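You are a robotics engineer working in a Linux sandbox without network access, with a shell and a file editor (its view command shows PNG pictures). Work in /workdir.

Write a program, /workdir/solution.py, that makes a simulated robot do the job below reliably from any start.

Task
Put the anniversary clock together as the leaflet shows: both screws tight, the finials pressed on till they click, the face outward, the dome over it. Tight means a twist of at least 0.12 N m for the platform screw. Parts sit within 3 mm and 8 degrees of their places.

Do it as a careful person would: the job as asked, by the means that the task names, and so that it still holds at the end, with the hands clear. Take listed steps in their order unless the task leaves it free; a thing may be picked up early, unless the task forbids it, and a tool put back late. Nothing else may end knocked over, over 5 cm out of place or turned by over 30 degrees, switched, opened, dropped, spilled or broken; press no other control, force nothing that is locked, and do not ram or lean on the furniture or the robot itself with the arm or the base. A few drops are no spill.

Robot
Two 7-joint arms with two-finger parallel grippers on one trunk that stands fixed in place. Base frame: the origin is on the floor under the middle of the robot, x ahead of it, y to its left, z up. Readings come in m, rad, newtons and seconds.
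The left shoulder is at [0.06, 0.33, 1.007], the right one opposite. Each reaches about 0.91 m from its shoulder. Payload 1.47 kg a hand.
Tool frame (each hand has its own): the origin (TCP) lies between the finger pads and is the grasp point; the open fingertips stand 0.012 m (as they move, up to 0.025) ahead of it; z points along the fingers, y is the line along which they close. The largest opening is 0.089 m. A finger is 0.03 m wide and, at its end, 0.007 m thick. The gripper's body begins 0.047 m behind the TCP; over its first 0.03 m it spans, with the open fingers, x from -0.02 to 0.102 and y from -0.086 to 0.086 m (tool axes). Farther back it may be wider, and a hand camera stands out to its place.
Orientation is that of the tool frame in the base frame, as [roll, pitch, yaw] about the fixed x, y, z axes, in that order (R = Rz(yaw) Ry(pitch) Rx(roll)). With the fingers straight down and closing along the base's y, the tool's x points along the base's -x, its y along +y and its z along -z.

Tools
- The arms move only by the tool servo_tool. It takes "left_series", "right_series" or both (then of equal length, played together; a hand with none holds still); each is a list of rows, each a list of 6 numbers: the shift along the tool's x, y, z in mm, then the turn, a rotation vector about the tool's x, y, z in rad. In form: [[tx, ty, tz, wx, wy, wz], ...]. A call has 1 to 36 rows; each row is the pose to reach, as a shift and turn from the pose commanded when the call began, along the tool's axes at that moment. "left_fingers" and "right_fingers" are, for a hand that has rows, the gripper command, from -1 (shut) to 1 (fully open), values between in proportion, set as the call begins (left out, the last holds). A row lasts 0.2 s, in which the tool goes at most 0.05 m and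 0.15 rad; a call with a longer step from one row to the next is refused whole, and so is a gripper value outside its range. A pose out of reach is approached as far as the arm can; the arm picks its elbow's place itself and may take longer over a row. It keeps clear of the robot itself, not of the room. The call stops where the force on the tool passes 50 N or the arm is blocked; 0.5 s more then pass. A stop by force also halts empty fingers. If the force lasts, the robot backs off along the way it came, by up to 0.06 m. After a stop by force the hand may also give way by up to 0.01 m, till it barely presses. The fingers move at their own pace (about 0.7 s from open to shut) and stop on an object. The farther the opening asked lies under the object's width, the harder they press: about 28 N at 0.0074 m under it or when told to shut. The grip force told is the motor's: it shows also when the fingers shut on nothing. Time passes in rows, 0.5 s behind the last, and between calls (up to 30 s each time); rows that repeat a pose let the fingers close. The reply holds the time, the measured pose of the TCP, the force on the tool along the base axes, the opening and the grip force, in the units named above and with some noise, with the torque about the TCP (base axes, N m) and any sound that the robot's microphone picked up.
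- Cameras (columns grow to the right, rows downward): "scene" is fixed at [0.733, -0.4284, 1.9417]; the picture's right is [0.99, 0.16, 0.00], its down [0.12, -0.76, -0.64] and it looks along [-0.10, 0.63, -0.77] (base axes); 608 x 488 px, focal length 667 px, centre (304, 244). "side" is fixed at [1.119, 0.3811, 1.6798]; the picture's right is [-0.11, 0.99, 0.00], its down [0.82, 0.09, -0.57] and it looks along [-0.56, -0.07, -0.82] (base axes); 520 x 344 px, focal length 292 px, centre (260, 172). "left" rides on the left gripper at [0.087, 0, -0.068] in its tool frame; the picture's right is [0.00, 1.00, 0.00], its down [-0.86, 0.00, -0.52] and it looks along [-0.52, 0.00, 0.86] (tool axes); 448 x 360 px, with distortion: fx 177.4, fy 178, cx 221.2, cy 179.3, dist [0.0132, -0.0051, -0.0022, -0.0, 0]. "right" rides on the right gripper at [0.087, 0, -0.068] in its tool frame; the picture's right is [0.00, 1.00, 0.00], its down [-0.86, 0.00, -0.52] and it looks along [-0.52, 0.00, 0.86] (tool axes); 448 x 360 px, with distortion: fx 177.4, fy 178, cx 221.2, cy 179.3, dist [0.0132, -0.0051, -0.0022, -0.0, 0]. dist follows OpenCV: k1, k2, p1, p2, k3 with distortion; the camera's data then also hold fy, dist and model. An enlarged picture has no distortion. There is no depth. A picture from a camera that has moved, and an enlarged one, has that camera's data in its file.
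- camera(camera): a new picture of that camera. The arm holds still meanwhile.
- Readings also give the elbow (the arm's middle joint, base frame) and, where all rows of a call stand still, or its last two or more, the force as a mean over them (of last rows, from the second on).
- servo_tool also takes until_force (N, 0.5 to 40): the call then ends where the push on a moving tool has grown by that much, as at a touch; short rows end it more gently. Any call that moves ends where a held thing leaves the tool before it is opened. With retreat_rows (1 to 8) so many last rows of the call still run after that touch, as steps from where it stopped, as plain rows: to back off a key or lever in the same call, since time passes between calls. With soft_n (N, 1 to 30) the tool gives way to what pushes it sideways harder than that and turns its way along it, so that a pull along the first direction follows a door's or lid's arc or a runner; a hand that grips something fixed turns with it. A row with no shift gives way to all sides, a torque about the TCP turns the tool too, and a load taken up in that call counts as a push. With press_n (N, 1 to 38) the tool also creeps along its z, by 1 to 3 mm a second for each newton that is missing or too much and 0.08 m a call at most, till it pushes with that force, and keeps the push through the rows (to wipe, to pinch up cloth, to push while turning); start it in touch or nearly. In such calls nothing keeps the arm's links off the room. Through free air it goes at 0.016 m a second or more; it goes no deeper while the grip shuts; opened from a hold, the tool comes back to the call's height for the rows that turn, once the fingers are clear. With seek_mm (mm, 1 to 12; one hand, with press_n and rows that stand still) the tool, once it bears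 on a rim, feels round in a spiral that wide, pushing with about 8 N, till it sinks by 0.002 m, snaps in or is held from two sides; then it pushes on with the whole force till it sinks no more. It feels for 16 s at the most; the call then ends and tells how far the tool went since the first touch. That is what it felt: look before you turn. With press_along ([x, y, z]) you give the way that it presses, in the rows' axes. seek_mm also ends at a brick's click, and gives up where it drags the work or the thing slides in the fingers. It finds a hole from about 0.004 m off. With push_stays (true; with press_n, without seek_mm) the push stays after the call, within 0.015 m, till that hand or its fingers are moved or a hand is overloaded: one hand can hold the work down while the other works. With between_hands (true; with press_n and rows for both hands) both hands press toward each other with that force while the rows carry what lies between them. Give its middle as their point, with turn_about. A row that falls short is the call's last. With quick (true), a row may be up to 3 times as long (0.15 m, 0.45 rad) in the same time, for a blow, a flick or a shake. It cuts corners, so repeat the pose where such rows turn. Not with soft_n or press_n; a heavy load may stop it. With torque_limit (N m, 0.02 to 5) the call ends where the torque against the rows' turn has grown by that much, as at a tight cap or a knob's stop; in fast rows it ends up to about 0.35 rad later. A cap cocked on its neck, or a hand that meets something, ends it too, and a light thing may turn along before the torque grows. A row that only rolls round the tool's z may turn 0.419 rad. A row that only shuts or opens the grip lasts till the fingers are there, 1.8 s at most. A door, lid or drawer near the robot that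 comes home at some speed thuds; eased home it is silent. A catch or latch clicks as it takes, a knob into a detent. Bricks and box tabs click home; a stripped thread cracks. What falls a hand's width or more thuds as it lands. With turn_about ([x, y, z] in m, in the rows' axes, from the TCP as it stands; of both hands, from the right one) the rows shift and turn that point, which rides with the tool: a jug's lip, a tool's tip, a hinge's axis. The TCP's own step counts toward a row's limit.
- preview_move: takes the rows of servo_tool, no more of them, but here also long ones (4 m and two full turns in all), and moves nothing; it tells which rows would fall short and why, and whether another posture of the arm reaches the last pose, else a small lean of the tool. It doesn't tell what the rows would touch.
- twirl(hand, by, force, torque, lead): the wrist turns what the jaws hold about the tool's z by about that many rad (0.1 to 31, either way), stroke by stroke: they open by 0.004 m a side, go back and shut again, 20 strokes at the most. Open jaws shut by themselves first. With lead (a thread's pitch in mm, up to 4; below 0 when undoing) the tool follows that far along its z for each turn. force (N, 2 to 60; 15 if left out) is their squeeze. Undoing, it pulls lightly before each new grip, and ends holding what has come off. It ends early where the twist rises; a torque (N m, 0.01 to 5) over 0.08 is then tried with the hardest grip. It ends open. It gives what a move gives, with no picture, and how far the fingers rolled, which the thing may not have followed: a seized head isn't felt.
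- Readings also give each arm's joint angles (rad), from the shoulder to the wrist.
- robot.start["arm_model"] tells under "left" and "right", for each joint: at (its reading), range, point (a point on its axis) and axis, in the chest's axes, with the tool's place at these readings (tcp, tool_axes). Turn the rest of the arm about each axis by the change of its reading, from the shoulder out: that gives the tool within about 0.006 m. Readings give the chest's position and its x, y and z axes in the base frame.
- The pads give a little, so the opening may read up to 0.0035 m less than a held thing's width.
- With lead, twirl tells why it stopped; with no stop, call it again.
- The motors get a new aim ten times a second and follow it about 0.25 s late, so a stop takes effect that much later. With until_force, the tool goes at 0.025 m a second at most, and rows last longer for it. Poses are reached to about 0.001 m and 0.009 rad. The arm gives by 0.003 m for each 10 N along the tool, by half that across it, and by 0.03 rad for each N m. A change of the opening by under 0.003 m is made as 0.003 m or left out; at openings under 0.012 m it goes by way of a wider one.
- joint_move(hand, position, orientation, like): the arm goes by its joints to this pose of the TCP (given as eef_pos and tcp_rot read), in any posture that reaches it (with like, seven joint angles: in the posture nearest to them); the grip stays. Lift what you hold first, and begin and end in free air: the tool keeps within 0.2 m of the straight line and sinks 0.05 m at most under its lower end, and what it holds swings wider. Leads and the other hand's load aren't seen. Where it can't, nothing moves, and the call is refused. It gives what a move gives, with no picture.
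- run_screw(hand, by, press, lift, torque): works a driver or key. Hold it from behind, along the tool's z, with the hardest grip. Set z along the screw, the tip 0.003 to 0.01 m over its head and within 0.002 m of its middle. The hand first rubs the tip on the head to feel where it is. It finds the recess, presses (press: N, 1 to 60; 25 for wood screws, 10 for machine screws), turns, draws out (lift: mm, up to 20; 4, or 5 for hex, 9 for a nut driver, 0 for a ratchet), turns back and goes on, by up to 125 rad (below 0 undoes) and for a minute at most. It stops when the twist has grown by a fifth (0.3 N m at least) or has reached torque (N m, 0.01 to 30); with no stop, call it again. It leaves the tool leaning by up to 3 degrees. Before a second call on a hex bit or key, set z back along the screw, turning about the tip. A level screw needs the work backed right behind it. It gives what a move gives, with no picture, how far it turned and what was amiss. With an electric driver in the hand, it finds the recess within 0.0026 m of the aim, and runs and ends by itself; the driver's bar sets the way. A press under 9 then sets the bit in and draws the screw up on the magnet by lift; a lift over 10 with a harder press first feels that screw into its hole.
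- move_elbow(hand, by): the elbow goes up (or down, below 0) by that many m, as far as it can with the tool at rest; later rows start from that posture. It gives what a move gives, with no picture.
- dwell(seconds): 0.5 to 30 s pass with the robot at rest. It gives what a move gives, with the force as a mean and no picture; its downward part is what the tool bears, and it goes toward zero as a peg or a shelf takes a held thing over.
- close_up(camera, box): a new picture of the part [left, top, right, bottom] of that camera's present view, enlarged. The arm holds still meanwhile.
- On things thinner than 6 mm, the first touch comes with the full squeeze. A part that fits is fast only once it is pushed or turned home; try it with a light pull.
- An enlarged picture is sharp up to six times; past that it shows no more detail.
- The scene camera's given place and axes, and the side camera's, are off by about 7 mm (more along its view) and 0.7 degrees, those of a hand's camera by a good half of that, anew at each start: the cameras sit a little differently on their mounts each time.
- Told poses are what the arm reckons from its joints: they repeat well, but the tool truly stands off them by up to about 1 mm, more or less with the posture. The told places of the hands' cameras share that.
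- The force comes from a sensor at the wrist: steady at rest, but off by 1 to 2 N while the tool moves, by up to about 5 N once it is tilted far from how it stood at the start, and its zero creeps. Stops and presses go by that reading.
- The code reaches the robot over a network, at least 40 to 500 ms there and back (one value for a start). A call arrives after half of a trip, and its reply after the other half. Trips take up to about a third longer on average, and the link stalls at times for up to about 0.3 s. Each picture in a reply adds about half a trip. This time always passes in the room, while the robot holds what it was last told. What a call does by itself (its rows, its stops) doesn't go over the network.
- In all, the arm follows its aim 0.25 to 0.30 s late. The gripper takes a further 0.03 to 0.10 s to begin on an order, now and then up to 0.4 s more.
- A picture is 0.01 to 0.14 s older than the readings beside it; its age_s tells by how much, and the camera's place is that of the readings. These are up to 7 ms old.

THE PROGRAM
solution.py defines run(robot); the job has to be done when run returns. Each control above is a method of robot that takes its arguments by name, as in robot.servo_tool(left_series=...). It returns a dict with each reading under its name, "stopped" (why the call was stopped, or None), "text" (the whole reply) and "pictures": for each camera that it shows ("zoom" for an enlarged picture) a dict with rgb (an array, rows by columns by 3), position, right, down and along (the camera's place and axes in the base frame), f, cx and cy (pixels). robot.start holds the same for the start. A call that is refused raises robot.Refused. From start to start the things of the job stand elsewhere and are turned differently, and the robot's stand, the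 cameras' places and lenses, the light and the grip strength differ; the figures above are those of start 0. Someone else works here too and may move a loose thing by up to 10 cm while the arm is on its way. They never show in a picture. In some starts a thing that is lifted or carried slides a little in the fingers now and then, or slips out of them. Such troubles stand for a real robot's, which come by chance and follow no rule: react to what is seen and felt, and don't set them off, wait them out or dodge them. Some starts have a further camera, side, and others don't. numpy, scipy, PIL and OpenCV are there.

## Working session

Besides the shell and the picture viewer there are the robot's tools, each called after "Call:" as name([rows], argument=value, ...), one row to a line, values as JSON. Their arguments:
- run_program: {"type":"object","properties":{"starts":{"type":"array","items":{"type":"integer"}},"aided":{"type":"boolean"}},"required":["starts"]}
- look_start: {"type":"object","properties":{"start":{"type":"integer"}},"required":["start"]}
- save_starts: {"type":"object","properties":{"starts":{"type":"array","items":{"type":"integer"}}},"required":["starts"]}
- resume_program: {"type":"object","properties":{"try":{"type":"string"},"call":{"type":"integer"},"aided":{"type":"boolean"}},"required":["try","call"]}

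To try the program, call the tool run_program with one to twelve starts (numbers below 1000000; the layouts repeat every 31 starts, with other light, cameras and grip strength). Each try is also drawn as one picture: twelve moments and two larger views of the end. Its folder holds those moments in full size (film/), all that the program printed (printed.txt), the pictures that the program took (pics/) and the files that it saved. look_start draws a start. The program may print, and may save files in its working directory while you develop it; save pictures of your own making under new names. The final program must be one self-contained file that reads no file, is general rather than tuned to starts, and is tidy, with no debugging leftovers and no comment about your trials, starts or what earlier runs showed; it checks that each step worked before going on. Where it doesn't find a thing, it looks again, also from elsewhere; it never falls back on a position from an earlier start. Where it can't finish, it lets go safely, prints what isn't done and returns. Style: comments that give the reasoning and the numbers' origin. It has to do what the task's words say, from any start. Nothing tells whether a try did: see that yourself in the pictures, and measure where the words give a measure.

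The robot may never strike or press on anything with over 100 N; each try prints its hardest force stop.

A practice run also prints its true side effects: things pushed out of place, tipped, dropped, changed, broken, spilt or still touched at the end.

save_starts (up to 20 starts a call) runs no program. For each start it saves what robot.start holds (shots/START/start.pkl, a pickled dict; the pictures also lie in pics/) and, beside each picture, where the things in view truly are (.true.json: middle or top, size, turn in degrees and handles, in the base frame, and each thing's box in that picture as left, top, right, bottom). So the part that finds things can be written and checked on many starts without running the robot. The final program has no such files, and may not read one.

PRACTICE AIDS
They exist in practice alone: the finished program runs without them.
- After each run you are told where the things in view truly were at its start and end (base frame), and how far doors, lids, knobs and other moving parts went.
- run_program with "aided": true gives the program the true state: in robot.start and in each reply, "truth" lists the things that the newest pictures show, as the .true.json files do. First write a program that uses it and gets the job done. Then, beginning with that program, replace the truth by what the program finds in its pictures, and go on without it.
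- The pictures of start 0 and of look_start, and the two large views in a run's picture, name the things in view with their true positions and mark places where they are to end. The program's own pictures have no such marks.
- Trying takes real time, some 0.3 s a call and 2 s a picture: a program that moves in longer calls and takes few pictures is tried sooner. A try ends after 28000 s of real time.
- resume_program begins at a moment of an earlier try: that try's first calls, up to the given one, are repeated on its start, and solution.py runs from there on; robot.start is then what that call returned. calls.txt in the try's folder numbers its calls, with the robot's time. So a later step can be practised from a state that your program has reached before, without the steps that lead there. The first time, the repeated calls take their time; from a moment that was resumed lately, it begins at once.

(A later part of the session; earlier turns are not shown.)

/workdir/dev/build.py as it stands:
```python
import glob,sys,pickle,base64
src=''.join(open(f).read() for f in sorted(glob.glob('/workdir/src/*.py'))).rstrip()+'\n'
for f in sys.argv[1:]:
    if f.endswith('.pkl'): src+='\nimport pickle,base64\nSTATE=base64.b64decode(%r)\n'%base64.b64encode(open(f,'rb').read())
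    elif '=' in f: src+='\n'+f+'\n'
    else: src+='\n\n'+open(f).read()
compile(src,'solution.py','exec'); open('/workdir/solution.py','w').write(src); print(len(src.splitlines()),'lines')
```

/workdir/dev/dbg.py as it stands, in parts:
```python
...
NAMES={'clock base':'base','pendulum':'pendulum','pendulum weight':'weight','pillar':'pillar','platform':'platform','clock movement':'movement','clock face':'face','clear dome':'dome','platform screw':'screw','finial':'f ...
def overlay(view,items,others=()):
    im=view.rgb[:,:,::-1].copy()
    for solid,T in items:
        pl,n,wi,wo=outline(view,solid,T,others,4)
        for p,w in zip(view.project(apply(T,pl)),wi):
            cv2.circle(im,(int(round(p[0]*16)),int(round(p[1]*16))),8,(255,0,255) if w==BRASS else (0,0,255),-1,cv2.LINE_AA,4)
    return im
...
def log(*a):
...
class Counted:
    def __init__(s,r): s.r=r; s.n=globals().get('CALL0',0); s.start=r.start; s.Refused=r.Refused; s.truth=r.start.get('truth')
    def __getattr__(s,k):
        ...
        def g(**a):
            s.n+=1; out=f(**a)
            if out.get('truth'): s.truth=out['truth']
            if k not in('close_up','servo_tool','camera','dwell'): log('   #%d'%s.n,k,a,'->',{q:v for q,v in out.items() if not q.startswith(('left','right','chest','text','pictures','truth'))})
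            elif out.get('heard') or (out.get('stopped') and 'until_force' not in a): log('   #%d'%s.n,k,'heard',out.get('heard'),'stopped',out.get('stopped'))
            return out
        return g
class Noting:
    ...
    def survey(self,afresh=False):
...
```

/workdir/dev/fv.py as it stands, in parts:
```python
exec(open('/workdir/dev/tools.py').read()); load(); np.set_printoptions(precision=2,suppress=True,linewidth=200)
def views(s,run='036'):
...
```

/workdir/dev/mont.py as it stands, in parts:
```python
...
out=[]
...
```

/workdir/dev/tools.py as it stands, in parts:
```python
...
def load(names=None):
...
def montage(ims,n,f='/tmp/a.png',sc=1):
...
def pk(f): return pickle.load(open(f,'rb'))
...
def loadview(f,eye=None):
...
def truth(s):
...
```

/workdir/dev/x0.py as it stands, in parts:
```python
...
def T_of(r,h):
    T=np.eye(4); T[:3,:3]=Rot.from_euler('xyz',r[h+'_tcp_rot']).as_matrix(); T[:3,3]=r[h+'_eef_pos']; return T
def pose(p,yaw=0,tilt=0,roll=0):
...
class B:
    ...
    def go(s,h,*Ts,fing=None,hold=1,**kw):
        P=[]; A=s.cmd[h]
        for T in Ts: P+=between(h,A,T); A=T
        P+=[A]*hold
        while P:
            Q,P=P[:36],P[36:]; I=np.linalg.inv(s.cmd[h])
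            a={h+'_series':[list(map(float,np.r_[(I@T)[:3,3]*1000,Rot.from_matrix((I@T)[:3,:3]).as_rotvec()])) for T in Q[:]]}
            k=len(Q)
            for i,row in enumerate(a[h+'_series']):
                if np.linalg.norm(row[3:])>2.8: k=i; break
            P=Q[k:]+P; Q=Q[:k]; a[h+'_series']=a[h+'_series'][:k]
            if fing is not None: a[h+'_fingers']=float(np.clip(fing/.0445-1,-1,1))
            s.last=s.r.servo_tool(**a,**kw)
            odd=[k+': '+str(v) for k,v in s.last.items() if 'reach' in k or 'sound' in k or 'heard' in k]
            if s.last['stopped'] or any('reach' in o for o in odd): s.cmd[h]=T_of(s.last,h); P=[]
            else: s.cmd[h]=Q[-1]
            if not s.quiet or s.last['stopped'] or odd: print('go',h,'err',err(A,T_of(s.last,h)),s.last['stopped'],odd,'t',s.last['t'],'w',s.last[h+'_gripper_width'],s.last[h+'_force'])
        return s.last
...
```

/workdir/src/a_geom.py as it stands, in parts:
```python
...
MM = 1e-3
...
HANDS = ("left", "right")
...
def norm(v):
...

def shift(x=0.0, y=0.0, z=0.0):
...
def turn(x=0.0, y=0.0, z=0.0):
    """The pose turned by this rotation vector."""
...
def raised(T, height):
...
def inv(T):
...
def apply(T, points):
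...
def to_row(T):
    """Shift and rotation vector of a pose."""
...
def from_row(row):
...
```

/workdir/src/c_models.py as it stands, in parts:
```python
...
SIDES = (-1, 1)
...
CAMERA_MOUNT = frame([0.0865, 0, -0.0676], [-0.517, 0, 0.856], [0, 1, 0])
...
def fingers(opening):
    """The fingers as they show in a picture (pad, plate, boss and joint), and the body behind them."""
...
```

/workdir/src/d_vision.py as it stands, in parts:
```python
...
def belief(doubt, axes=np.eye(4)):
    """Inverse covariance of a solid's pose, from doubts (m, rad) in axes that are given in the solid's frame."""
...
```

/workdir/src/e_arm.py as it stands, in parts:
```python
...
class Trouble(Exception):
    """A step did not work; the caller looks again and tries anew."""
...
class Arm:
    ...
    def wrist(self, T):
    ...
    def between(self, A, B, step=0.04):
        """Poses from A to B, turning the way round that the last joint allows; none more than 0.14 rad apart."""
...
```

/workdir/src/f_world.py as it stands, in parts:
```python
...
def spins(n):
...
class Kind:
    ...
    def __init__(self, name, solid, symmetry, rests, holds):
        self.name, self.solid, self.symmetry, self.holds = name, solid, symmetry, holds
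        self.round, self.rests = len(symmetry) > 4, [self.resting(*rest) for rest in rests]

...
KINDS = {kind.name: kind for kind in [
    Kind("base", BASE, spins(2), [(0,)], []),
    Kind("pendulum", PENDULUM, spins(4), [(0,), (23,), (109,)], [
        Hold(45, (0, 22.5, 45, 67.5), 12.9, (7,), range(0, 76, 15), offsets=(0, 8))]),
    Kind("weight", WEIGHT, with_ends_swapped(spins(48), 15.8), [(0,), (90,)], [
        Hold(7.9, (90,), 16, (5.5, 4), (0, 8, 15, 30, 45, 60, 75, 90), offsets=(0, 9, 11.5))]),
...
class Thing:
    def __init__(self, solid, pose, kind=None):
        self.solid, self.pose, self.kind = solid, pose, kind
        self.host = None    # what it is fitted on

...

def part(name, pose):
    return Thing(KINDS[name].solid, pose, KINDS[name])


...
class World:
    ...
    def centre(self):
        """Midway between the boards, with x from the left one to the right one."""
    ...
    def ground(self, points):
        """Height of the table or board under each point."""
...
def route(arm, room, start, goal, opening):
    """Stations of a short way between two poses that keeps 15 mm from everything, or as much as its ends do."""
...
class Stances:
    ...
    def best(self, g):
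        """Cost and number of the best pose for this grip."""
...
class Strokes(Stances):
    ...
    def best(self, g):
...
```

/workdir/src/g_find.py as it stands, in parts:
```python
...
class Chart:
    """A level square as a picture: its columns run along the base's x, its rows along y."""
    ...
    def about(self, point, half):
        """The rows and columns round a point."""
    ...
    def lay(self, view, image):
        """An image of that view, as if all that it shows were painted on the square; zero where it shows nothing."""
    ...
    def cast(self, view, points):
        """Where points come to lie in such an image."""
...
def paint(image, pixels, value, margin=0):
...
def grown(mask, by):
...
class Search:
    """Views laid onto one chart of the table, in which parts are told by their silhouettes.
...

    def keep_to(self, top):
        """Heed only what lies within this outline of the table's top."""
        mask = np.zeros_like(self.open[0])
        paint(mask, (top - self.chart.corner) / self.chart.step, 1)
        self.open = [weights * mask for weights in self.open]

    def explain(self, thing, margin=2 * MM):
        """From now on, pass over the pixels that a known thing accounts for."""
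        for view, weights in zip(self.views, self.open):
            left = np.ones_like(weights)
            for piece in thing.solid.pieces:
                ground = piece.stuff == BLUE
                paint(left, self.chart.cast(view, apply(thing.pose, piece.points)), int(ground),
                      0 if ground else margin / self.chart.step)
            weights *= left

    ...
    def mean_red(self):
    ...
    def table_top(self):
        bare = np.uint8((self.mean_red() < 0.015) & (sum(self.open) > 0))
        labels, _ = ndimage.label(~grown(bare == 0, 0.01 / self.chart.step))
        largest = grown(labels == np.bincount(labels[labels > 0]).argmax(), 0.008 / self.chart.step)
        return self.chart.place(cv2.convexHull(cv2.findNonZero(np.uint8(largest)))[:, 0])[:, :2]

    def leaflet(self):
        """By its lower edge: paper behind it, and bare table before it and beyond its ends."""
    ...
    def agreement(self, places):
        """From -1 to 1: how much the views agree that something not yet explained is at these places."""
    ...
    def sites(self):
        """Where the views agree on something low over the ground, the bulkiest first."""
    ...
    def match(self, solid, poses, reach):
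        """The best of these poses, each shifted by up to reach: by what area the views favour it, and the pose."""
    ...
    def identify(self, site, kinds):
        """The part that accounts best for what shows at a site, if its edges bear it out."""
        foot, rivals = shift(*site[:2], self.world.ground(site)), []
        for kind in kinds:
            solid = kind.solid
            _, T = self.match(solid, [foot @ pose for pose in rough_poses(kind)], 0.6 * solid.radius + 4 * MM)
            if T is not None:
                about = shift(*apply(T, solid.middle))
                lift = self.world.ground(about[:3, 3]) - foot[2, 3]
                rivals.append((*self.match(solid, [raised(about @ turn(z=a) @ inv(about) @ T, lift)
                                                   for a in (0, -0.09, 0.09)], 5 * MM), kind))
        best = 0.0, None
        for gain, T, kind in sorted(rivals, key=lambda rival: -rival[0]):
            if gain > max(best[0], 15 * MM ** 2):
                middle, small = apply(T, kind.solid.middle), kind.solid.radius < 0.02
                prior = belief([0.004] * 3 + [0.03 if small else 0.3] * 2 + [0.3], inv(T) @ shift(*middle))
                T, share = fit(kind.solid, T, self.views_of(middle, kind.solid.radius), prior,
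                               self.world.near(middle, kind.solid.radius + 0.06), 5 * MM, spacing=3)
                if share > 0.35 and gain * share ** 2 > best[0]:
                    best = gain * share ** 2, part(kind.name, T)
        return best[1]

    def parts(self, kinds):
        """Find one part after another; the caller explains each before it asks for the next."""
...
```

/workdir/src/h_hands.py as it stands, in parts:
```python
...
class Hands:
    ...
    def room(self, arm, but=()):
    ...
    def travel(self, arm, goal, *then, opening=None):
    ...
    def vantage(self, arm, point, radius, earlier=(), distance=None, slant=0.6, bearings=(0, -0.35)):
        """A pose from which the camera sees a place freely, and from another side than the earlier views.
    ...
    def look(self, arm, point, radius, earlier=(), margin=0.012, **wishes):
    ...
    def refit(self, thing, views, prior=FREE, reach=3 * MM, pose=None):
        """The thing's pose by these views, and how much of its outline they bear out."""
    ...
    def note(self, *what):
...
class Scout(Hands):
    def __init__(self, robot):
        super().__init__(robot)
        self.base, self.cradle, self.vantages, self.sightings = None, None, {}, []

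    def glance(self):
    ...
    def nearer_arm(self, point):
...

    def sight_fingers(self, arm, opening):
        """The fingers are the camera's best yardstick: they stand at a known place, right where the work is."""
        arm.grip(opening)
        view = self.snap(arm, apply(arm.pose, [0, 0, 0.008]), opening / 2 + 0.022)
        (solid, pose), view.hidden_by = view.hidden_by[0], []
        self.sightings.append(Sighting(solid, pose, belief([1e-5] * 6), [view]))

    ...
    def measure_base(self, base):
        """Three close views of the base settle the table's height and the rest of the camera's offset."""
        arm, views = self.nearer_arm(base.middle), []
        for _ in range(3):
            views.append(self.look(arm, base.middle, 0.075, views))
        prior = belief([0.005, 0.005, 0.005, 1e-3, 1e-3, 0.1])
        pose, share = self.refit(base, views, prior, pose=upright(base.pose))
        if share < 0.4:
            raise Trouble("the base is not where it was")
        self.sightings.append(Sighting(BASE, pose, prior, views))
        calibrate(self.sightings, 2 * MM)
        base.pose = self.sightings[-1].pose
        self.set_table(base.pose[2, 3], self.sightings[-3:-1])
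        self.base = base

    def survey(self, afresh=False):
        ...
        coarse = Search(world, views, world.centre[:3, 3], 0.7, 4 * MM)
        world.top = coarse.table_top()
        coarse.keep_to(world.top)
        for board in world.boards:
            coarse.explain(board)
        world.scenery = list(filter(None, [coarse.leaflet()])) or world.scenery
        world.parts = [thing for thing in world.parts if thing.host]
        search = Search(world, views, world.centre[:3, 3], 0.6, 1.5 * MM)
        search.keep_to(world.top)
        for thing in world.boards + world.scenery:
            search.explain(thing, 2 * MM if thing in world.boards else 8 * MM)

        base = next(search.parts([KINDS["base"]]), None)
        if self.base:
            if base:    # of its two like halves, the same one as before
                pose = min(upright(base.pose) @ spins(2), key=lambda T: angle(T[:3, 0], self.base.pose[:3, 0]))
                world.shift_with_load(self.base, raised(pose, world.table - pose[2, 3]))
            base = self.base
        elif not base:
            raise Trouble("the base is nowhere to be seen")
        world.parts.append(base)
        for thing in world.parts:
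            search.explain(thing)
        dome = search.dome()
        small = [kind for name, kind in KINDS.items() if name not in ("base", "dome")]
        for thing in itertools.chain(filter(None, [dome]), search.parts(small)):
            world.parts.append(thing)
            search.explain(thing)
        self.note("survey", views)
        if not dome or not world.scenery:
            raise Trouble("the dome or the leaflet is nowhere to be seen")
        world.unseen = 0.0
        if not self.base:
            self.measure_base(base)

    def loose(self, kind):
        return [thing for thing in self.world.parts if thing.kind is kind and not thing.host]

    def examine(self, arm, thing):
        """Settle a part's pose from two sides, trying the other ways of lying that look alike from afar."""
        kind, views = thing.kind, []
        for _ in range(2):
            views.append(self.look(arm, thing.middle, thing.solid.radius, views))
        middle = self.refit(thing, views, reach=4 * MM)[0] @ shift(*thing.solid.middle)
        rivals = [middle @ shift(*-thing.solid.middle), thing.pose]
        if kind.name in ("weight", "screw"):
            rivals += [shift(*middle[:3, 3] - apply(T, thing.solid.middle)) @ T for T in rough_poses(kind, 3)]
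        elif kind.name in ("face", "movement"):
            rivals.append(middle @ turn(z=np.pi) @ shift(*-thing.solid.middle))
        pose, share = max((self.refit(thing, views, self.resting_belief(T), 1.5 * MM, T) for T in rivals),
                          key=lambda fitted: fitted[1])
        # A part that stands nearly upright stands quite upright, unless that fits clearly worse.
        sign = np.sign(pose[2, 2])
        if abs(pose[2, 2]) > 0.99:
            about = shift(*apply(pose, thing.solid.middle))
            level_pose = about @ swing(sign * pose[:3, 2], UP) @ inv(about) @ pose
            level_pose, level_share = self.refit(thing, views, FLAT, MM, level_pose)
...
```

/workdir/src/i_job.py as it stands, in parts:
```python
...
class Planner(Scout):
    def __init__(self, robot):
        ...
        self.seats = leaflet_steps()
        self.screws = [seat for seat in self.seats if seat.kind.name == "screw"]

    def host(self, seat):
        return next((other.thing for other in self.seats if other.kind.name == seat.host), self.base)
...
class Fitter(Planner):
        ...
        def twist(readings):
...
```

View /tmp/a.png

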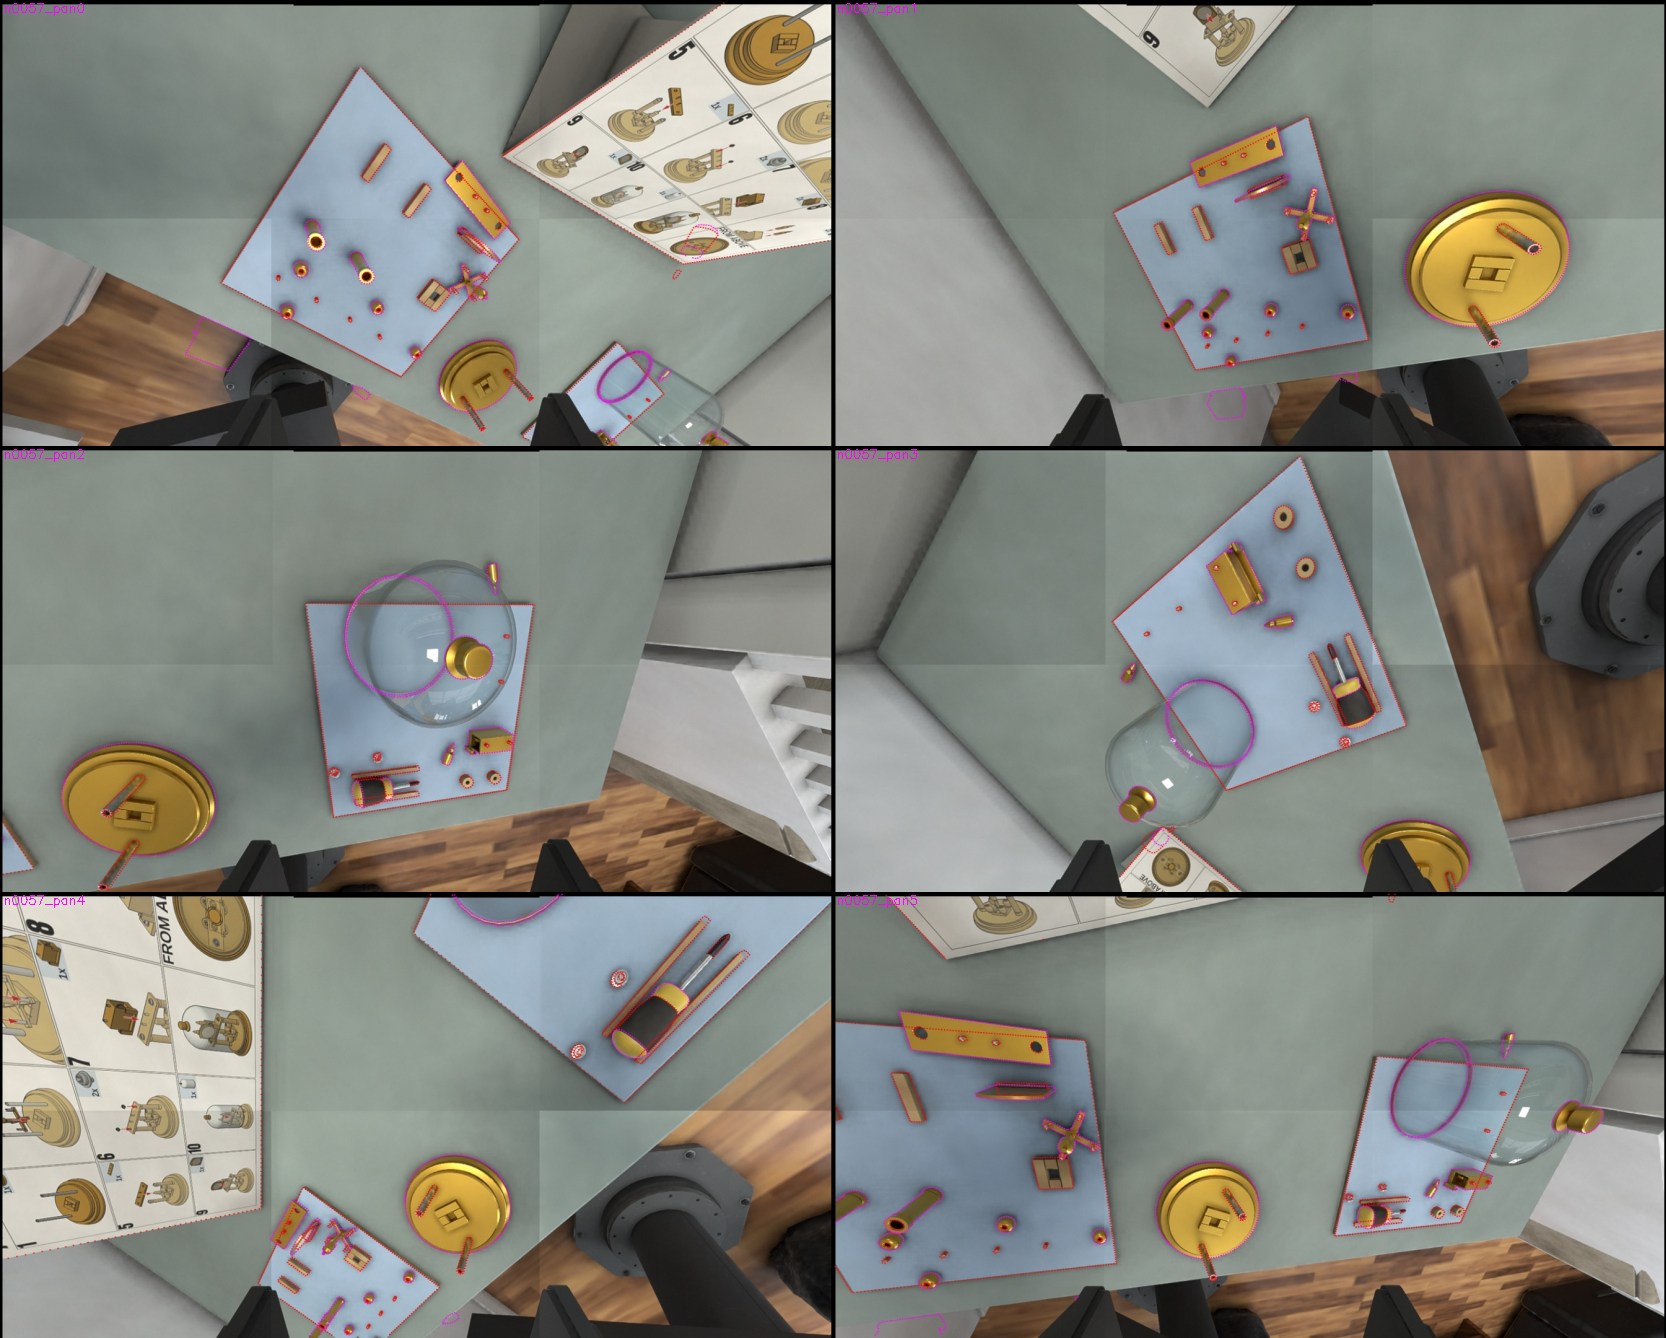

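```bash
cd /workdir && cat > dev/off.py <<'E'
OFFLINE=1
exec(open('/workdir/dev/tools.py').read()); load(); exec(open('/workdir/dev/dbg.py').read().replace('def overlay','def overlay2').replace('overlay(v','overlay2(v'))
class FakeRobot:
    """goes wherever it is told; no contacts"""
    Refused=RuntimeError
    def __init__(s,start=1,reply=None):
        s.start=pk('/workdir/shots/%d/start.pkl'%start); s.start.update(reply or {}); s.n=0; s.r={k:v for k,v in s.start.items() if k!='pictures'}; s.r['stopped']=None; s.rows=0
    def pose(s,h):
        T=shift(*s.r[h+'_eef_pos']); T[:3,:3]=Rotation.from_euler('xyz',s.r[h+'_tcp_rot']).as_matrix(); return T
    def servo_tool(s,**a):
        s.n+=1; s.r=dict(s.r)
        for h in HANDS:
            if h+'_series' in a:
                rows=np.array(a[h+'_series']); assert 1<=len(rows)<=36; s.rows+=len(rows); P=[np.eye(4)]+[from_row(r*[MM,MM,MM,1,1,1]) for r in rows]
                for A,B in zip(P,P[1:]): d=to_row(inv(A)@B); assert norm(d[:3])<.05 and norm(d[3:])<.15,d
                T=s.pose(h)@P[-1]; s.r[h+'_eef_pos']=T[:3,3]; s.r[h+'_tcp_rot']=Rotation.from_matrix(T[:3,:3]).as_euler('xyz')
                if h+'_fingers' in a: s.r[h+'_gripper_width']=.0445*(1+a[h+'_fingers'])
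        return s.r
def offline(f=None,start=1,cls=None):
    s=None
    if f: s=pk(glob.glob(f)[0]) if isinstance(f,str) else f; s=s.get('world',s)
    j=(cls or Dev)(FakeRobot(start,s and s['reply']))
    if s: j.restore(s); j.restored=False
    return j
def saved_view(j,f):
    d=pk(f); v=loadview(f,j.arms[HANDS.index(d['arm'])].eye); v.hidden_by=[(fingers(d['w']),v.tool)]; return v
E
cat > dev/t7.py <<'E'
exec(open('/workdir/dev/off.py').read()); VERBOSE=0
class S(Job):
    restore=Noting.restore
    def overview(j,afresh): return j.views
    def measure_boards(j,views): pass
    def measure_base(j,b): pass
ims=[]
for s in map(int,sys.argv[1:]):
    fs=sorted(glob.glob('/workdir/runs/038_start%d/n*_pan?.pkl'%s)); j=offline(fs[0],s,S); j.base=None; j.views=[saved_view(j,f) for f in fs]; t0=time.time()
    j.survey(); tr=truth(s); print(s,len(j.world.parts),'%.0fs'%(time.time()-t0),end=':')
    for p in j.world.parts:
        x=min([x for x in tr if NAMES.get(x['name'])==p.kind.name],key=lambda x:norm(p.middle-x['centre']),default=None)
        e=(p.middle-x['centre'])*1000 if x else None
        if x is None or norm(e)>30: print(' <%s %s %.2f>'%(p.kind.name,(p.middle*1000).round().astype(int),getattr(p,'share',0)),end='')
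        elif norm(e)>(3 if p.kind.name!='screwdriver' else 7) or getattr(p,'share',1)<.5: print(' %s%s %.2f'%(p.kind.name,e.round().astype(int),getattr(p,'share',0)),end='')
    c=collections.Counter(p.kind.name for p in j.world.parts); print(' MISSING',[k for k,n in collections.Counter(q.kind.name for q in j.seats).items() if c[k]<n])
    Q=Search(j.world,j.views,j.world.centre[:3,3],.7,.004)
    im=cv2.applyColorMap(np.clip((Q.mean_red()+.03)/.09*255,0,255).astype(np.uint8),cv2.COLORMAP_TURBO); im[sum(Q.open)==0]=0
    cv2.polylines(im,[((j.world.top-Q.chart.corner)/Q.chart.step).astype(np.int32)],True,(255,255,255)); ims.append(im)
montage(ims,min(3,len(ims)),f='/tmp/a%s.png'%sys.argv[1])
E
python - <<'E'
def sub(f,a,b):
    s=open(f).read(); assert s.count(a)>=1,(f,a); open(f,'w').write(s.replace(a,b))
sub('src/g_find.py','''        bare = np.uint8((self.mean_red() < 0.015) & (sum(self.open) > 0))
        labels, _ = ndimage.label(~grown(bare == 0, 0.01 / self.chart.step))
''','''        """Round the largest patch that is neither reddish, as floor and walls are, nor dark in any view."""
        other = sum(self.open) == 0
        for view, red, weights in zip(self.views, self.red, self.open):
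            light = self.chart.lay(view, view.smooth[..., 1])
            other |= (weights > 0) & ((red > 0.015) | (light < 0.55 * np.median(light[weights > 0])))
        labels, _ = ndimage.label(~grown(other, 0.01 / self.chart.step))
''')
sub('src/g_find.py','''                    best = gain * share ** 2, part(kind.name, T)
''','''                    best = gain * share ** 2, part(kind.name, T)
                    best[1].share = share
''')
E
(python dev/t7.py 0 1 2 5 6 8 > /tmp/o1 2>&1 &  python dev/t7.py 9 11 12 13 15 16 > /tmp/o2 2>&1; wait); cat /tmp/o1 /tmp/o2; python dev/mont.py 1 1 /tmp/a0.png /tmp/a9.png
```

```text
0 18 19s: <screwdriver [618 246 761] 0.70> <screw [993 444 744] 0.48> <screw [557 291 749] 0.69> face[ 2 -1  4] 0.61 MISSING []
1 17 18s: <screwdriver [ 590 -161  762] 0.74> MISSING []
2 17 18s: <screwdriver [ 624 -127  762] 0.72> weight[1 1 8] 0.79 screw[-1  0 -4] 0.44 MISSING []
5 17 23s: <screwdriver [ 590 -160  760] 0.65> face[ 2  0 -7] 0.69 MISSING []
6 17 32s: pendulum[ 0 -1 -1] 0.48 <screw [665 -95 750] 0.57> face[ 3  2 -8] 0.72 MISSING []
8 17 18s: <screwdriver [ 589 -160  759] 0.67> weight[-3  1 -2] 0.73 screw[ 0  2 -1] 0.48 MISSING []
9 17 16s: <screwdriver [ 590 -160  760] 0.67> face[ 3  3 -9] 0.81 MISSING []
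11 17 19s: <screw [749 -74 753] 0.66> face[  2   5 -10] 0.87 MISSING []
12 17 17s: <screwdriver [ 591 -160  760] 0.70> weight[-2  1 -3] 1.00 MISSING []
13 18 21s: <screw [623 272 749] 0.69> <screw [574 302 749] 0.66> <screwdriver [801 600 751] 0.50> MISSING []
15 17 23s: platform[-1  3 -6] 0.59 <screw [ 685 -101  751] 0.63> MISSING []
16 16 23s: screw[1 4 1] 0.55 face[ 2  4 -6] 0.85 MISSING ['screw']
```

View /tmp/a.png

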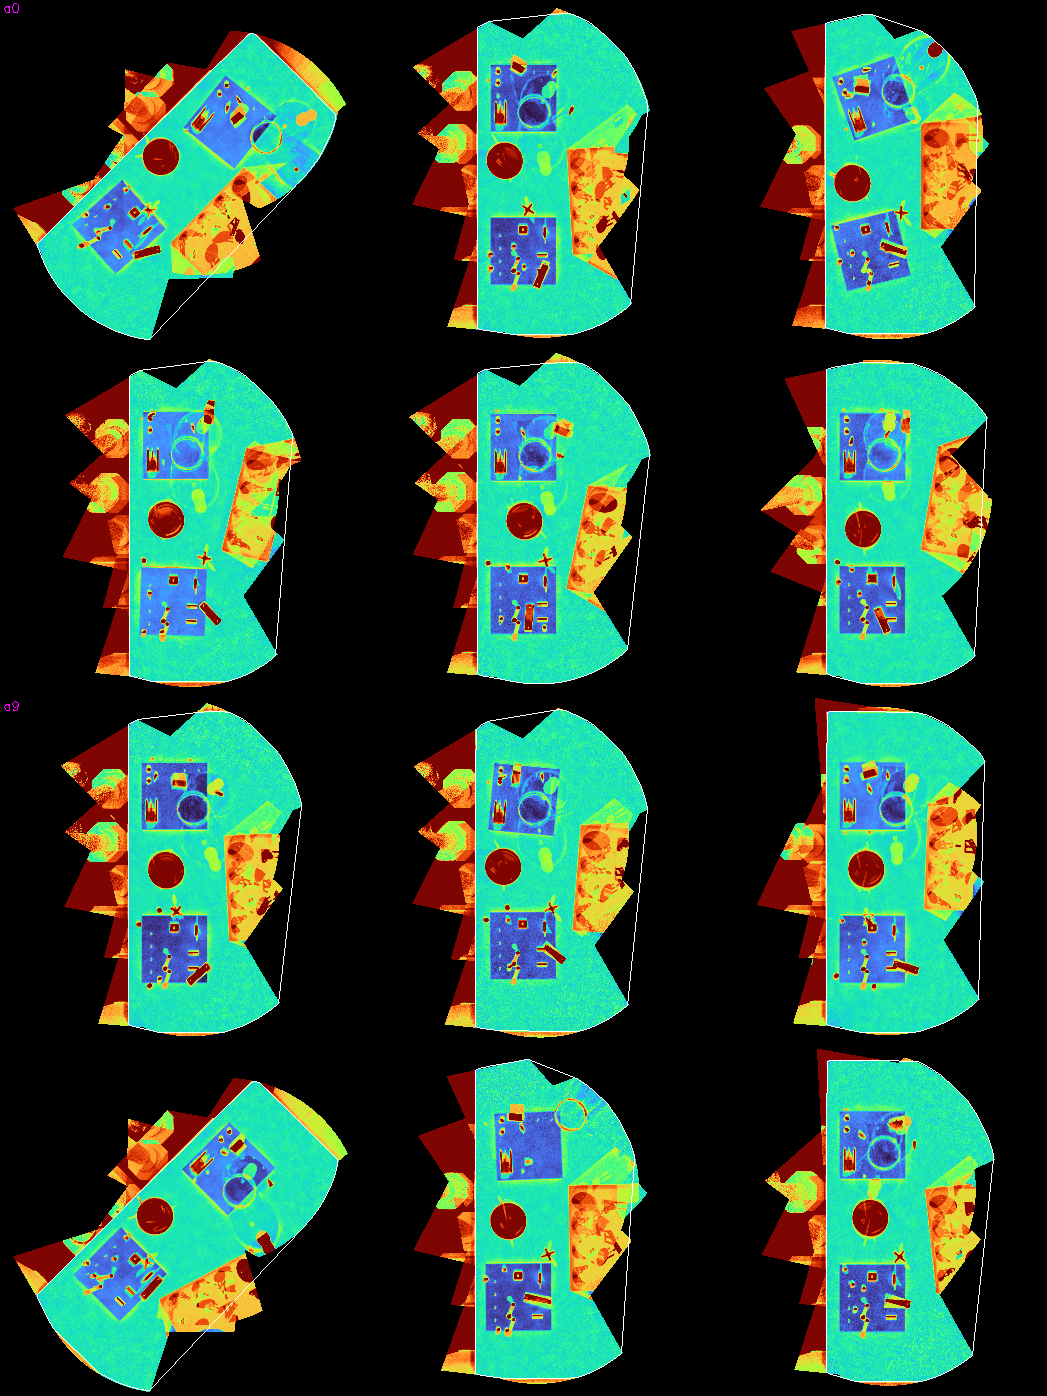

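```bash
cd /workdir && python - <<'E'
def sub(f,a,b):
    s=open(f).read(); assert s.count(a)>=1,(f,a); open(f,'w').write(s.replace(a,b))
sub('src/g_find.py','prior = belief([0.004] * 3 + [0.03 if small','prior = belief([0.004, 0.004, 0.0006] + [0.03 if small')
sub('src/g_find.py','''    def keep_to(self, top):
        """Heed only what lies within this outline of the table's top."""
        mask = np.zeros_like(self.open[0])
        paint(mask, (top - self.chart.corner) / self.chart.step, 1)
''','''    def keep_to(self, top, leaflet=None):
        """Heed only what lies within this outline of the table's top, and not under the leaflet's easel."""
        mask = np.zeros_like(self.open[0])
        paint(mask, (top - self.chart.corner) / self.chart.step, 1)
        if leaflet:
            easel = apply(leaflet.pose, [(s * x, y, 0) for s in SIDES for x, y in ((0.21, 0), (0.28, 0.03), (0.4, 0.4))])
            paint(mask, (easel[:, :2] - self.chart.corner) / self.chart.step, 0)
''')
sub('src/h_hands.py','        search.keep_to(world.top)\n','        search.keep_to(world.top, *world.scenery)\n')
E
cat > /tmp/d.py <<'E'
exec(open('/workdir/dev/off.py').read())
s=16; fs=sorted(glob.glob('/workdir/runs/038_start%d/n*_pan?.pkl'%s)); j=offline(fs[0],s); V=[saved_view(j,f) for f in fs]; W=j.world
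Q=Search(W,V,W.centre[:3,3],.6,.0015); Q.keep_to(W.top,*W.scenery)
for t in W.things: Q.explain(t)
p=np.array([.648,-.095,.752]); ims=[]
for v,r,o in zip(V,Q.red,Q.open):
    w=Q.chart.about(p,.03); im=cv2.applyColorMap(np.clip((r[w]+.03)/.09*255,0,255).astype(np.uint8),cv2.COLORMAP_TURBO); im[o[w]==0]//=3
    ims+=[cv2.resize(np.vstack([im,Q.chart.lay(v,v.rgb[:,:,::-1].copy())[w]]),None,fx=5,fy=5)]
montage(ims,6); print(Q.agreement(p+Chart([0,0,0],2*MM,MM).places).round(1),np.round(Q.sites(),3))
E
python /tmp/d.py; (python dev/t7.py 0 1 2 5 6 8 > /tmp/o1 2>&1 &  python dev/t7.py 9 11 12 13 15 16 > /tmp/o2 2>&1; wait); cat /tmp/o1 /tmp/o2 | sed 's/<screwdriver \[ *[56][^>]*>//'
```

```text
[[0.3 0.4 0.5 0.5 0.5]
 [0.5 0.5 0.5 0.6 0.6]
 [0.5 0.5 0.6 0.6 0.6]
 [0.5 0.5 0.5 0.6 0.6]
 [0.5 0.5 0.5 0.5 0.5]] []
0 18 18s:  <screw [993 444 744] 0.48> <screw [556 292 752] 0.62> MISSING []
1 17 17s:  MISSING []
2 18 17s:  <screw [ 882 -338  744] 0.41> screw[-1  0  0] 0.49 MISSING []
5 17 16s:  MISSING []
6 17 18s: pendulum[ 0 -1  0] 0.47 <screw [665 -95 752] 0.58> MISSING []
8 18 20s:  weight[-5  2 -9] 0.62 <finial [551 320 763] 0.56> MISSING []
9 17 15s:  MISSING []
11 17 18s: <screw [749 -74 752] 0.64> MISSING []
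12 17 18s:  MISSING []
13 17 20s: <screw [622 271 752] 0.69> <screw [575 302 753] 0.72> MISSING []
15 17 18s: platform[-1  3 -7] 0.53 <screw [ 685 -101  752] 0.67> MISSING []
16 16 17s: screw[1 4 0] 0.60 face[2 3 0] 0.75 MISSING ['screw']
```

View /tmp/a.png

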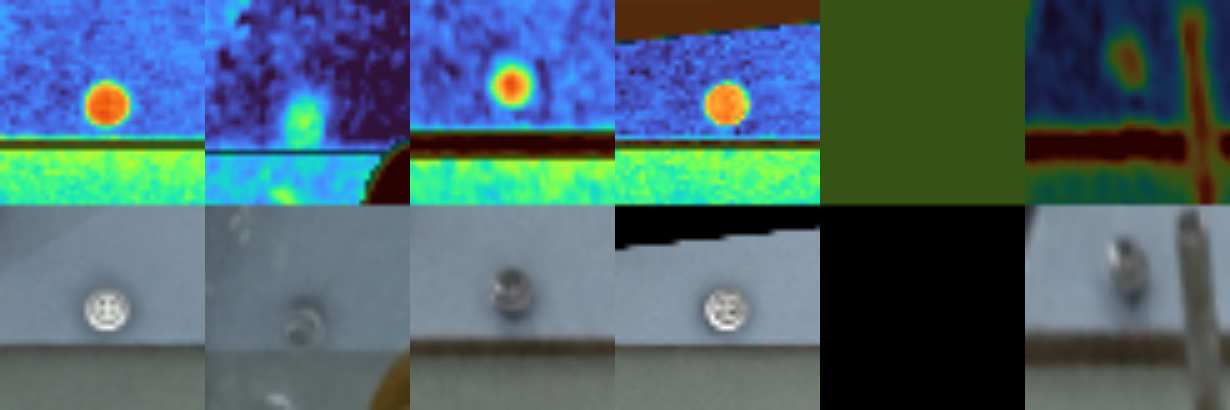

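```bash
cd /workdir && python - <<'E'
def sub(f,a,b):
    s=open(f).read(); assert s.count(a)>=1,(f,a); open(f,'w').write(s.replace(a,b))
sub('src/g_find.py','''        for view, weights in zip(self.views, self.open):
            left = np.ones_like(weights)
''','''        for view, red, weights in zip(self.views, self.red, self.open):
            for glass in thing.solid.clear:    # it tints what lies behind it
                tint = np.zeros_like(red)
                paint(tint, self.chart.cast(view, apply(thing.pose, glass.points)), 0.011)
                red += tint
            left = np.ones_like(weights)
''')
sub('src/g_find.py','''                lift = self.world.ground(about[:3, 3]) - foot[2, 3]
                rivals.append((*self.match(solid, [raised(about @ turn(z=a) @ inv(about) @ T, lift)
                                                   for a in (0, -0.09, 0.09)], 5 * MM), kind))
''','''                # Near a board's edge it may stand at either height.
                grounds = np.unique(self.world.ground(apply(about @ spins(8), [0.008, 0, 0])))
                rivals.append((*self.match(solid, [raised(about @ turn(z=a) @ inv(about) @ T, ground - foot[2, 3])
                                                   for a in (0, -0.09, 0.09) for ground in grounds], 7 * MM), kind))
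'''.replace("apply(about @ spins(8), [0.008, 0, 0])","(about @ spins(8) @ shift(x=0.008))[:, :3, 3]"))
sub('src/g_find.py','''                if share > 0.35 and gain * share ** 2 > best[0]:
                    best = gain * share ** 2, part(kind.name, T)
                    best[1].share = share
''','''                if share > 0.35 and gain * share ** 2 > best[0]:
                    best = gain * share ** 2, part(kind.name, T, share)
''')
sub('src/f_world.py','''    def __init__(self, solid, pose, kind=None):
        self.solid, self.pose, self.kind = solid, pose, kind
''','''    def __init__(self, solid, pose, kind=None, share=1.0):
        self.solid, self.pose, self.kind = solid, pose, kind
        self.share = share  # of its outline that was borne out when it was found
''')
sub('src/f_world.py','''def part(name, pose):
    return Thing(KINDS[name].solid, pose, KINDS[name])''','''def part(name, pose, share=1.0):
    return Thing(KINDS[name].solid, pose, KINDS[name], share)''')
sub('src/f_world.py','''        self.round, self.rests =''','''        self.count = {"weight": 4, "pillar": 2, "screw": 2, "finial": 2}.get(name, 1)
        self.round, self.rests =''')
sub('src/h_hands.py','''            search.explain(thing)
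        self.note("survey", views)
''','''            search.explain(thing)
        # Finds beyond the kit's count are glints or shadows: the least clear go, and those that failed a close look.
        for kind in small:
            found = sorted((thing for thing in world.parts if thing.kind is kind), key=self.credit, reverse=True)
            for thing in found[kind.count:]:
                world.parts.remove(thing)
        self.note("survey", views)
''')
sub('src/h_hands.py','''    def loose(self, kind):''','''    def credit(self, thing):
        return thing.share + 9 * bool(thing.host) - 0.3 * sum(norm(thing.middle - place) < 0.01 for place in self.blanks)

    def loose(self, kind):''')
sub('src/h_hands.py','''        self.base, self.cradle, self.vantages, self.sightings = None, None, {}, []
''','''        self.base, self.vantages, self.sightings = None, {}, []
        self.blanks = []    # places where a close look did not bear out a find
''')
sub('src/i_job.py','''        self.screws = [seat for seat in self.seats if seat.kind.name == "screw"]
''','''        self.screws = [seat for seat in self.seats if seat.kind.name == "screw"]
        self.cradle = None    # how the screwdriver lay on its board
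''')
sub('src/h_hands.py','''        middle = self.refit(thing, views, reach=4 * MM)[0] @ shift(*thing.solid.middle)
''','''        pose, _ = max((self.refit(thing, views, reach=4 * MM, pose=raised(thing.pose, lift)) for lift in (0, 0.006, -0.006)),
                      key=lambda fitted: fitted[1])
        middle = pose @ shift(*thing.solid.middle)
''')
sub('src/h_hands.py','''        rivals = [middle @ shift(*-thing.solid.middle), thing.pose]''','''        rivals = [pose, thing.pose]''')
sub('src/h_hands.py','''        if share < 0.4:
            raise Trouble(f"the {kind.name} is not where it was")''','''        if share < 0.4:
            self.blanks.append(thing.middle)
            raise Trouble(f"the {kind.name} is not where it was")''')
E
(python dev/t7.py 0 1 2 5 6 8 > /tmp/o1 2>&1 &  python dev/t7.py 9 11 12 13 15 16 > /tmp/o2 2>&1; wait); cat /tmp/o1 /tmp/o2 | sed 's/<screwdriver \[ *[56][^>]*>//'
cat > /tmp/d.py <<'E'
exec(open('/workdir/dev/off.py').read())
j=offline('/workdir/runs/038_start8/n*_pan0.pkl',8); b=j.base; arm=j.nearer_arm(b.middle); views=[]
class V: pass
for _ in range(3):
    T=j.vantage(arm,b.middle,.075,views); R=route(arm,j.room(arm),arm.pose,T,.089); P=[arm.pose]
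    for Q in R: P+=arm.between(P[-1],Q)
    for Q in P: w=arm.wrist(Q)-arm.shoulder; print(Q[:3,3].round(3).tolist(),Q[:3,2],'span %.3f out %.3f twist %.2f'%(norm(w),norm(w[:2]),arm.twist(Q)))
    print(); j.travel(arm,T); v=V(); v.pose=T@CAMERA_MOUNT; views.append(v)
    if _==1: break
E
python /tmp/d.py | tail -22; tail -3 runs/038_start8/log.txt | cut -c1-300
```

```text
0 17 25s:  <screw [556 292 752] 0.62> MISSING []
1 17 21s:  MISSING []
2 17 29s:  screw[-1  0  0] 0.49 MISSING []
5 17 19s:  MISSING []
6 17 20s: pendulum[ 0 -1  0] 0.47 <screw [665 -95 752] 0.60> MISSING []
8 17 21s:  MISSING []
9 17 22s:  MISSING []
11 17 31s: <screw [749 -74 752] 0.64> MISSING []
12 17 23s:  MISSING []
13 17 19s: <screw [622 271 752] 0.69> <screw [575 302 753] 0.72> MISSING []
15 17 15s: platform[-1  3 -7] 0.53 <screw [ 685 -101  752] 0.67> MISSING []
16 17 17s: screw[1 4 0] 0.60 <screw [649 -94 752] 0.69> face[2 3 0] 0.75 MISSING []
[0.493, 0.355, 1.02] [ 0.17 -0.07 -0.98] span 0.400 out 0.317 twist 0.00
[0.497, 0.334, 1.001] [ 0.23 -0.09 -0.97] span 0.376 out 0.307 twist 0.00
[0.501, 0.314, 0.983] [ 0.28 -0.11 -0.95] span 0.353 out 0.298 twist 0.00
[0.505, 0.293, 0.964] [ 0.34 -0.13 -0.93] span 0.331 out 0.289 twist 0.00
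[0.508, 0.273, 0.945] [ 0.39 -0.15 -0.91] span 0.312 out 0.283 twist 0.00
[0.512, 0.252, 0.926] [ 0.44 -0.17 -0.88] span 0.295 out 0.277 twist 0.00
[0.516, 0.232, 0.907] [ 0.49 -0.19 -0.85] span 0.282 out 0.273 twist 0.00
[0.52, 0.211, 0.889] [ 0.54 -0.21 -0.82] span 0.274 out 0.271 twist 0.00
[0.524, 0.191, 0.87] [ 0.59 -0.22 -0.78] span 0.270 out 0.270 twist 0.00
[0.527, 0.17, 0.851] [ 0.63 -0.24 -0.74] span 0.272 out 0.271 twist 0.00
[0.531, 0.15, 0.832] [ 0.67 -0.26 -0.7 ] span 0.280 out 0.274 twist -0.00

[0.531, 0.15, 0.832] [ 0.67 -0.26 -0.7 ] span 0.280 out 0.274 twist -0.00
[0.545, 0.151, 0.837] [ 0.61 -0.3  -0.73] span 0.297 out 0.294 twist 0.01
[0.559, 0.151, 0.841] [ 0.55 -0.33 -0.77] span 0.317 out 0.316 twist 0.02
[0.573, 0.151, 0.846] [ 0.48 -0.37 -0.79] span 0.340 out 0.340 twist 0.03
[0.587, 0.152, 0.85] [ 0.41 -0.41 -0.82] span 0.366 out 0.366 twist 0.04
[0.601, 0.152, 0.855] [ 0.34 -0.44 -0.83] span 0.394 out 0.393 twist 0.05
[0.615, 0.153, 0.859] [ 0.26 -0.46 -0.85] span 0.423 out 0.422 twist 0.06
[0.628, 0.153, 0.864] [ 0.18 -0.49 -0.85] span 0.455 out 0.452 twist 0.07
[0.642, 0.154, 0.869] [ 0.11 -0.51 -0.85] span 0.487 out 0.483 twist 0.08

    raise Trouble(f"the {arm.name} arm stopped: {why}")
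<run_path>.Trouble: the left arm stopped: left hand out of reach, approached as far as the arm can
```

```bash
cd /workdir && ls runs/038_start8/film runs/038_start8/pics | tail -32 | tr '\n' ' '; cat runs/038_start8/pics/$(ls runs/038_start8/pics | grep json | tail -1) | tr -d '\n ' | cut -c1-600; python dev/mont.py 2 1 $(ls runs/038_start8/film/* | tail -4)
```

```text
045_zoom.json 045_zoom.png 049_zoom.json 049_zoom.png 050_zoom.json 050_zoom.png 051_zoom.json 051_zoom.png 052_zoom.json 052_zoom.png 054_zoom.json 054_zoom.png 055_zoom.json 055_zoom.png 057_zoom.json 057_zoom.png 060_zoom.json 060_zoom.png 061_zoom.json 061_zoom.png 062_zoom.json 062_zoom.png 063_zoom.json 063_zoom.png 064_zoom.json 064_zoom.png 065_zoom.json 065_zoom.png 067_zoom.json 067_zoom.png 071_zoom.json 071_zoom.png {"position":[0.5415,0.146,0.941],"right":[-0.3568,-0.9342,0.003],"down":[-0.904,0.3445,-0.253],"along":[0.2354,-0.0929,-0.9674],"f":328.5,"cx":228.8,"cy":306.6,"age_s":0.027}
```

View /tmp/a.png

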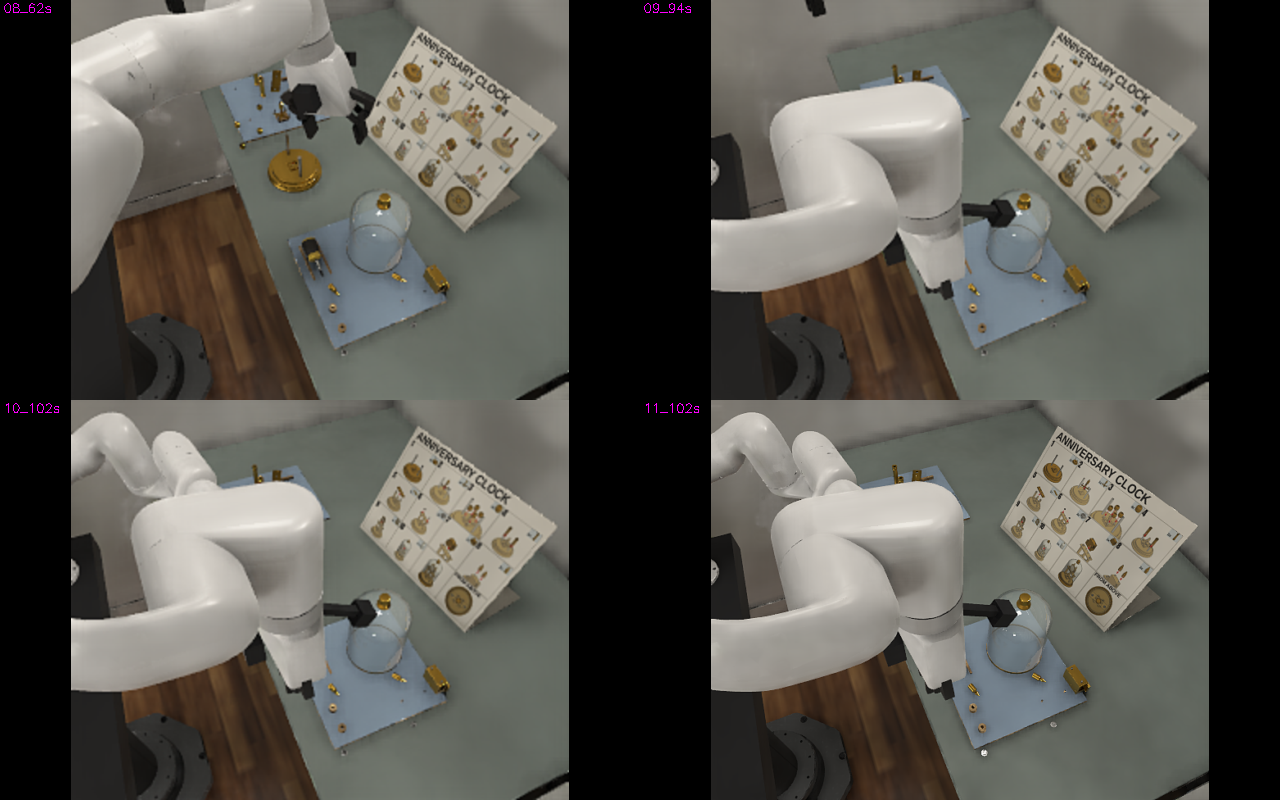

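```bash
cd /workdir && python - <<'E'
def sub(f,a,b):
    s=open(f).read(); assert s.count(a)>=1,(f,a); open(f,'w').write(s.replace(a,b))
sub('dev/dbg.py','''            return out
        return g''','''            if any('out of reach' in q for q in out) or 'blocked' in str(out.get('stopped')):
                h='left' if 'left_series' in a else 'right'
                log('   #%d SHORT'%s.n,h,'pos',out[h+'_eef_pos'],'rot',out[h+'_tcp_rot'],'q',out[h+'_joint angles'],'elbow',out[h+'_elbow'],'rows',len(a.get(h+'_series',[])),np.round(a.get(h+'_series',[[0]])[-1],2),'from',s.last[h+'_eef_pos'],s.last[h+'_tcp_rot'],s.last[h+'_joint angles'])
            if 'left_eef_pos' in out: s.last=out
            return out
        return g''')
sub('dev/dbg.py',"s.truth=r.start.get('truth')","s.truth=r.start.get('truth'); s.last=r.start")
E
python dev/build.py dev/dbg.py KEEP=1 MAXT=4
```

```text
2275 lines
```

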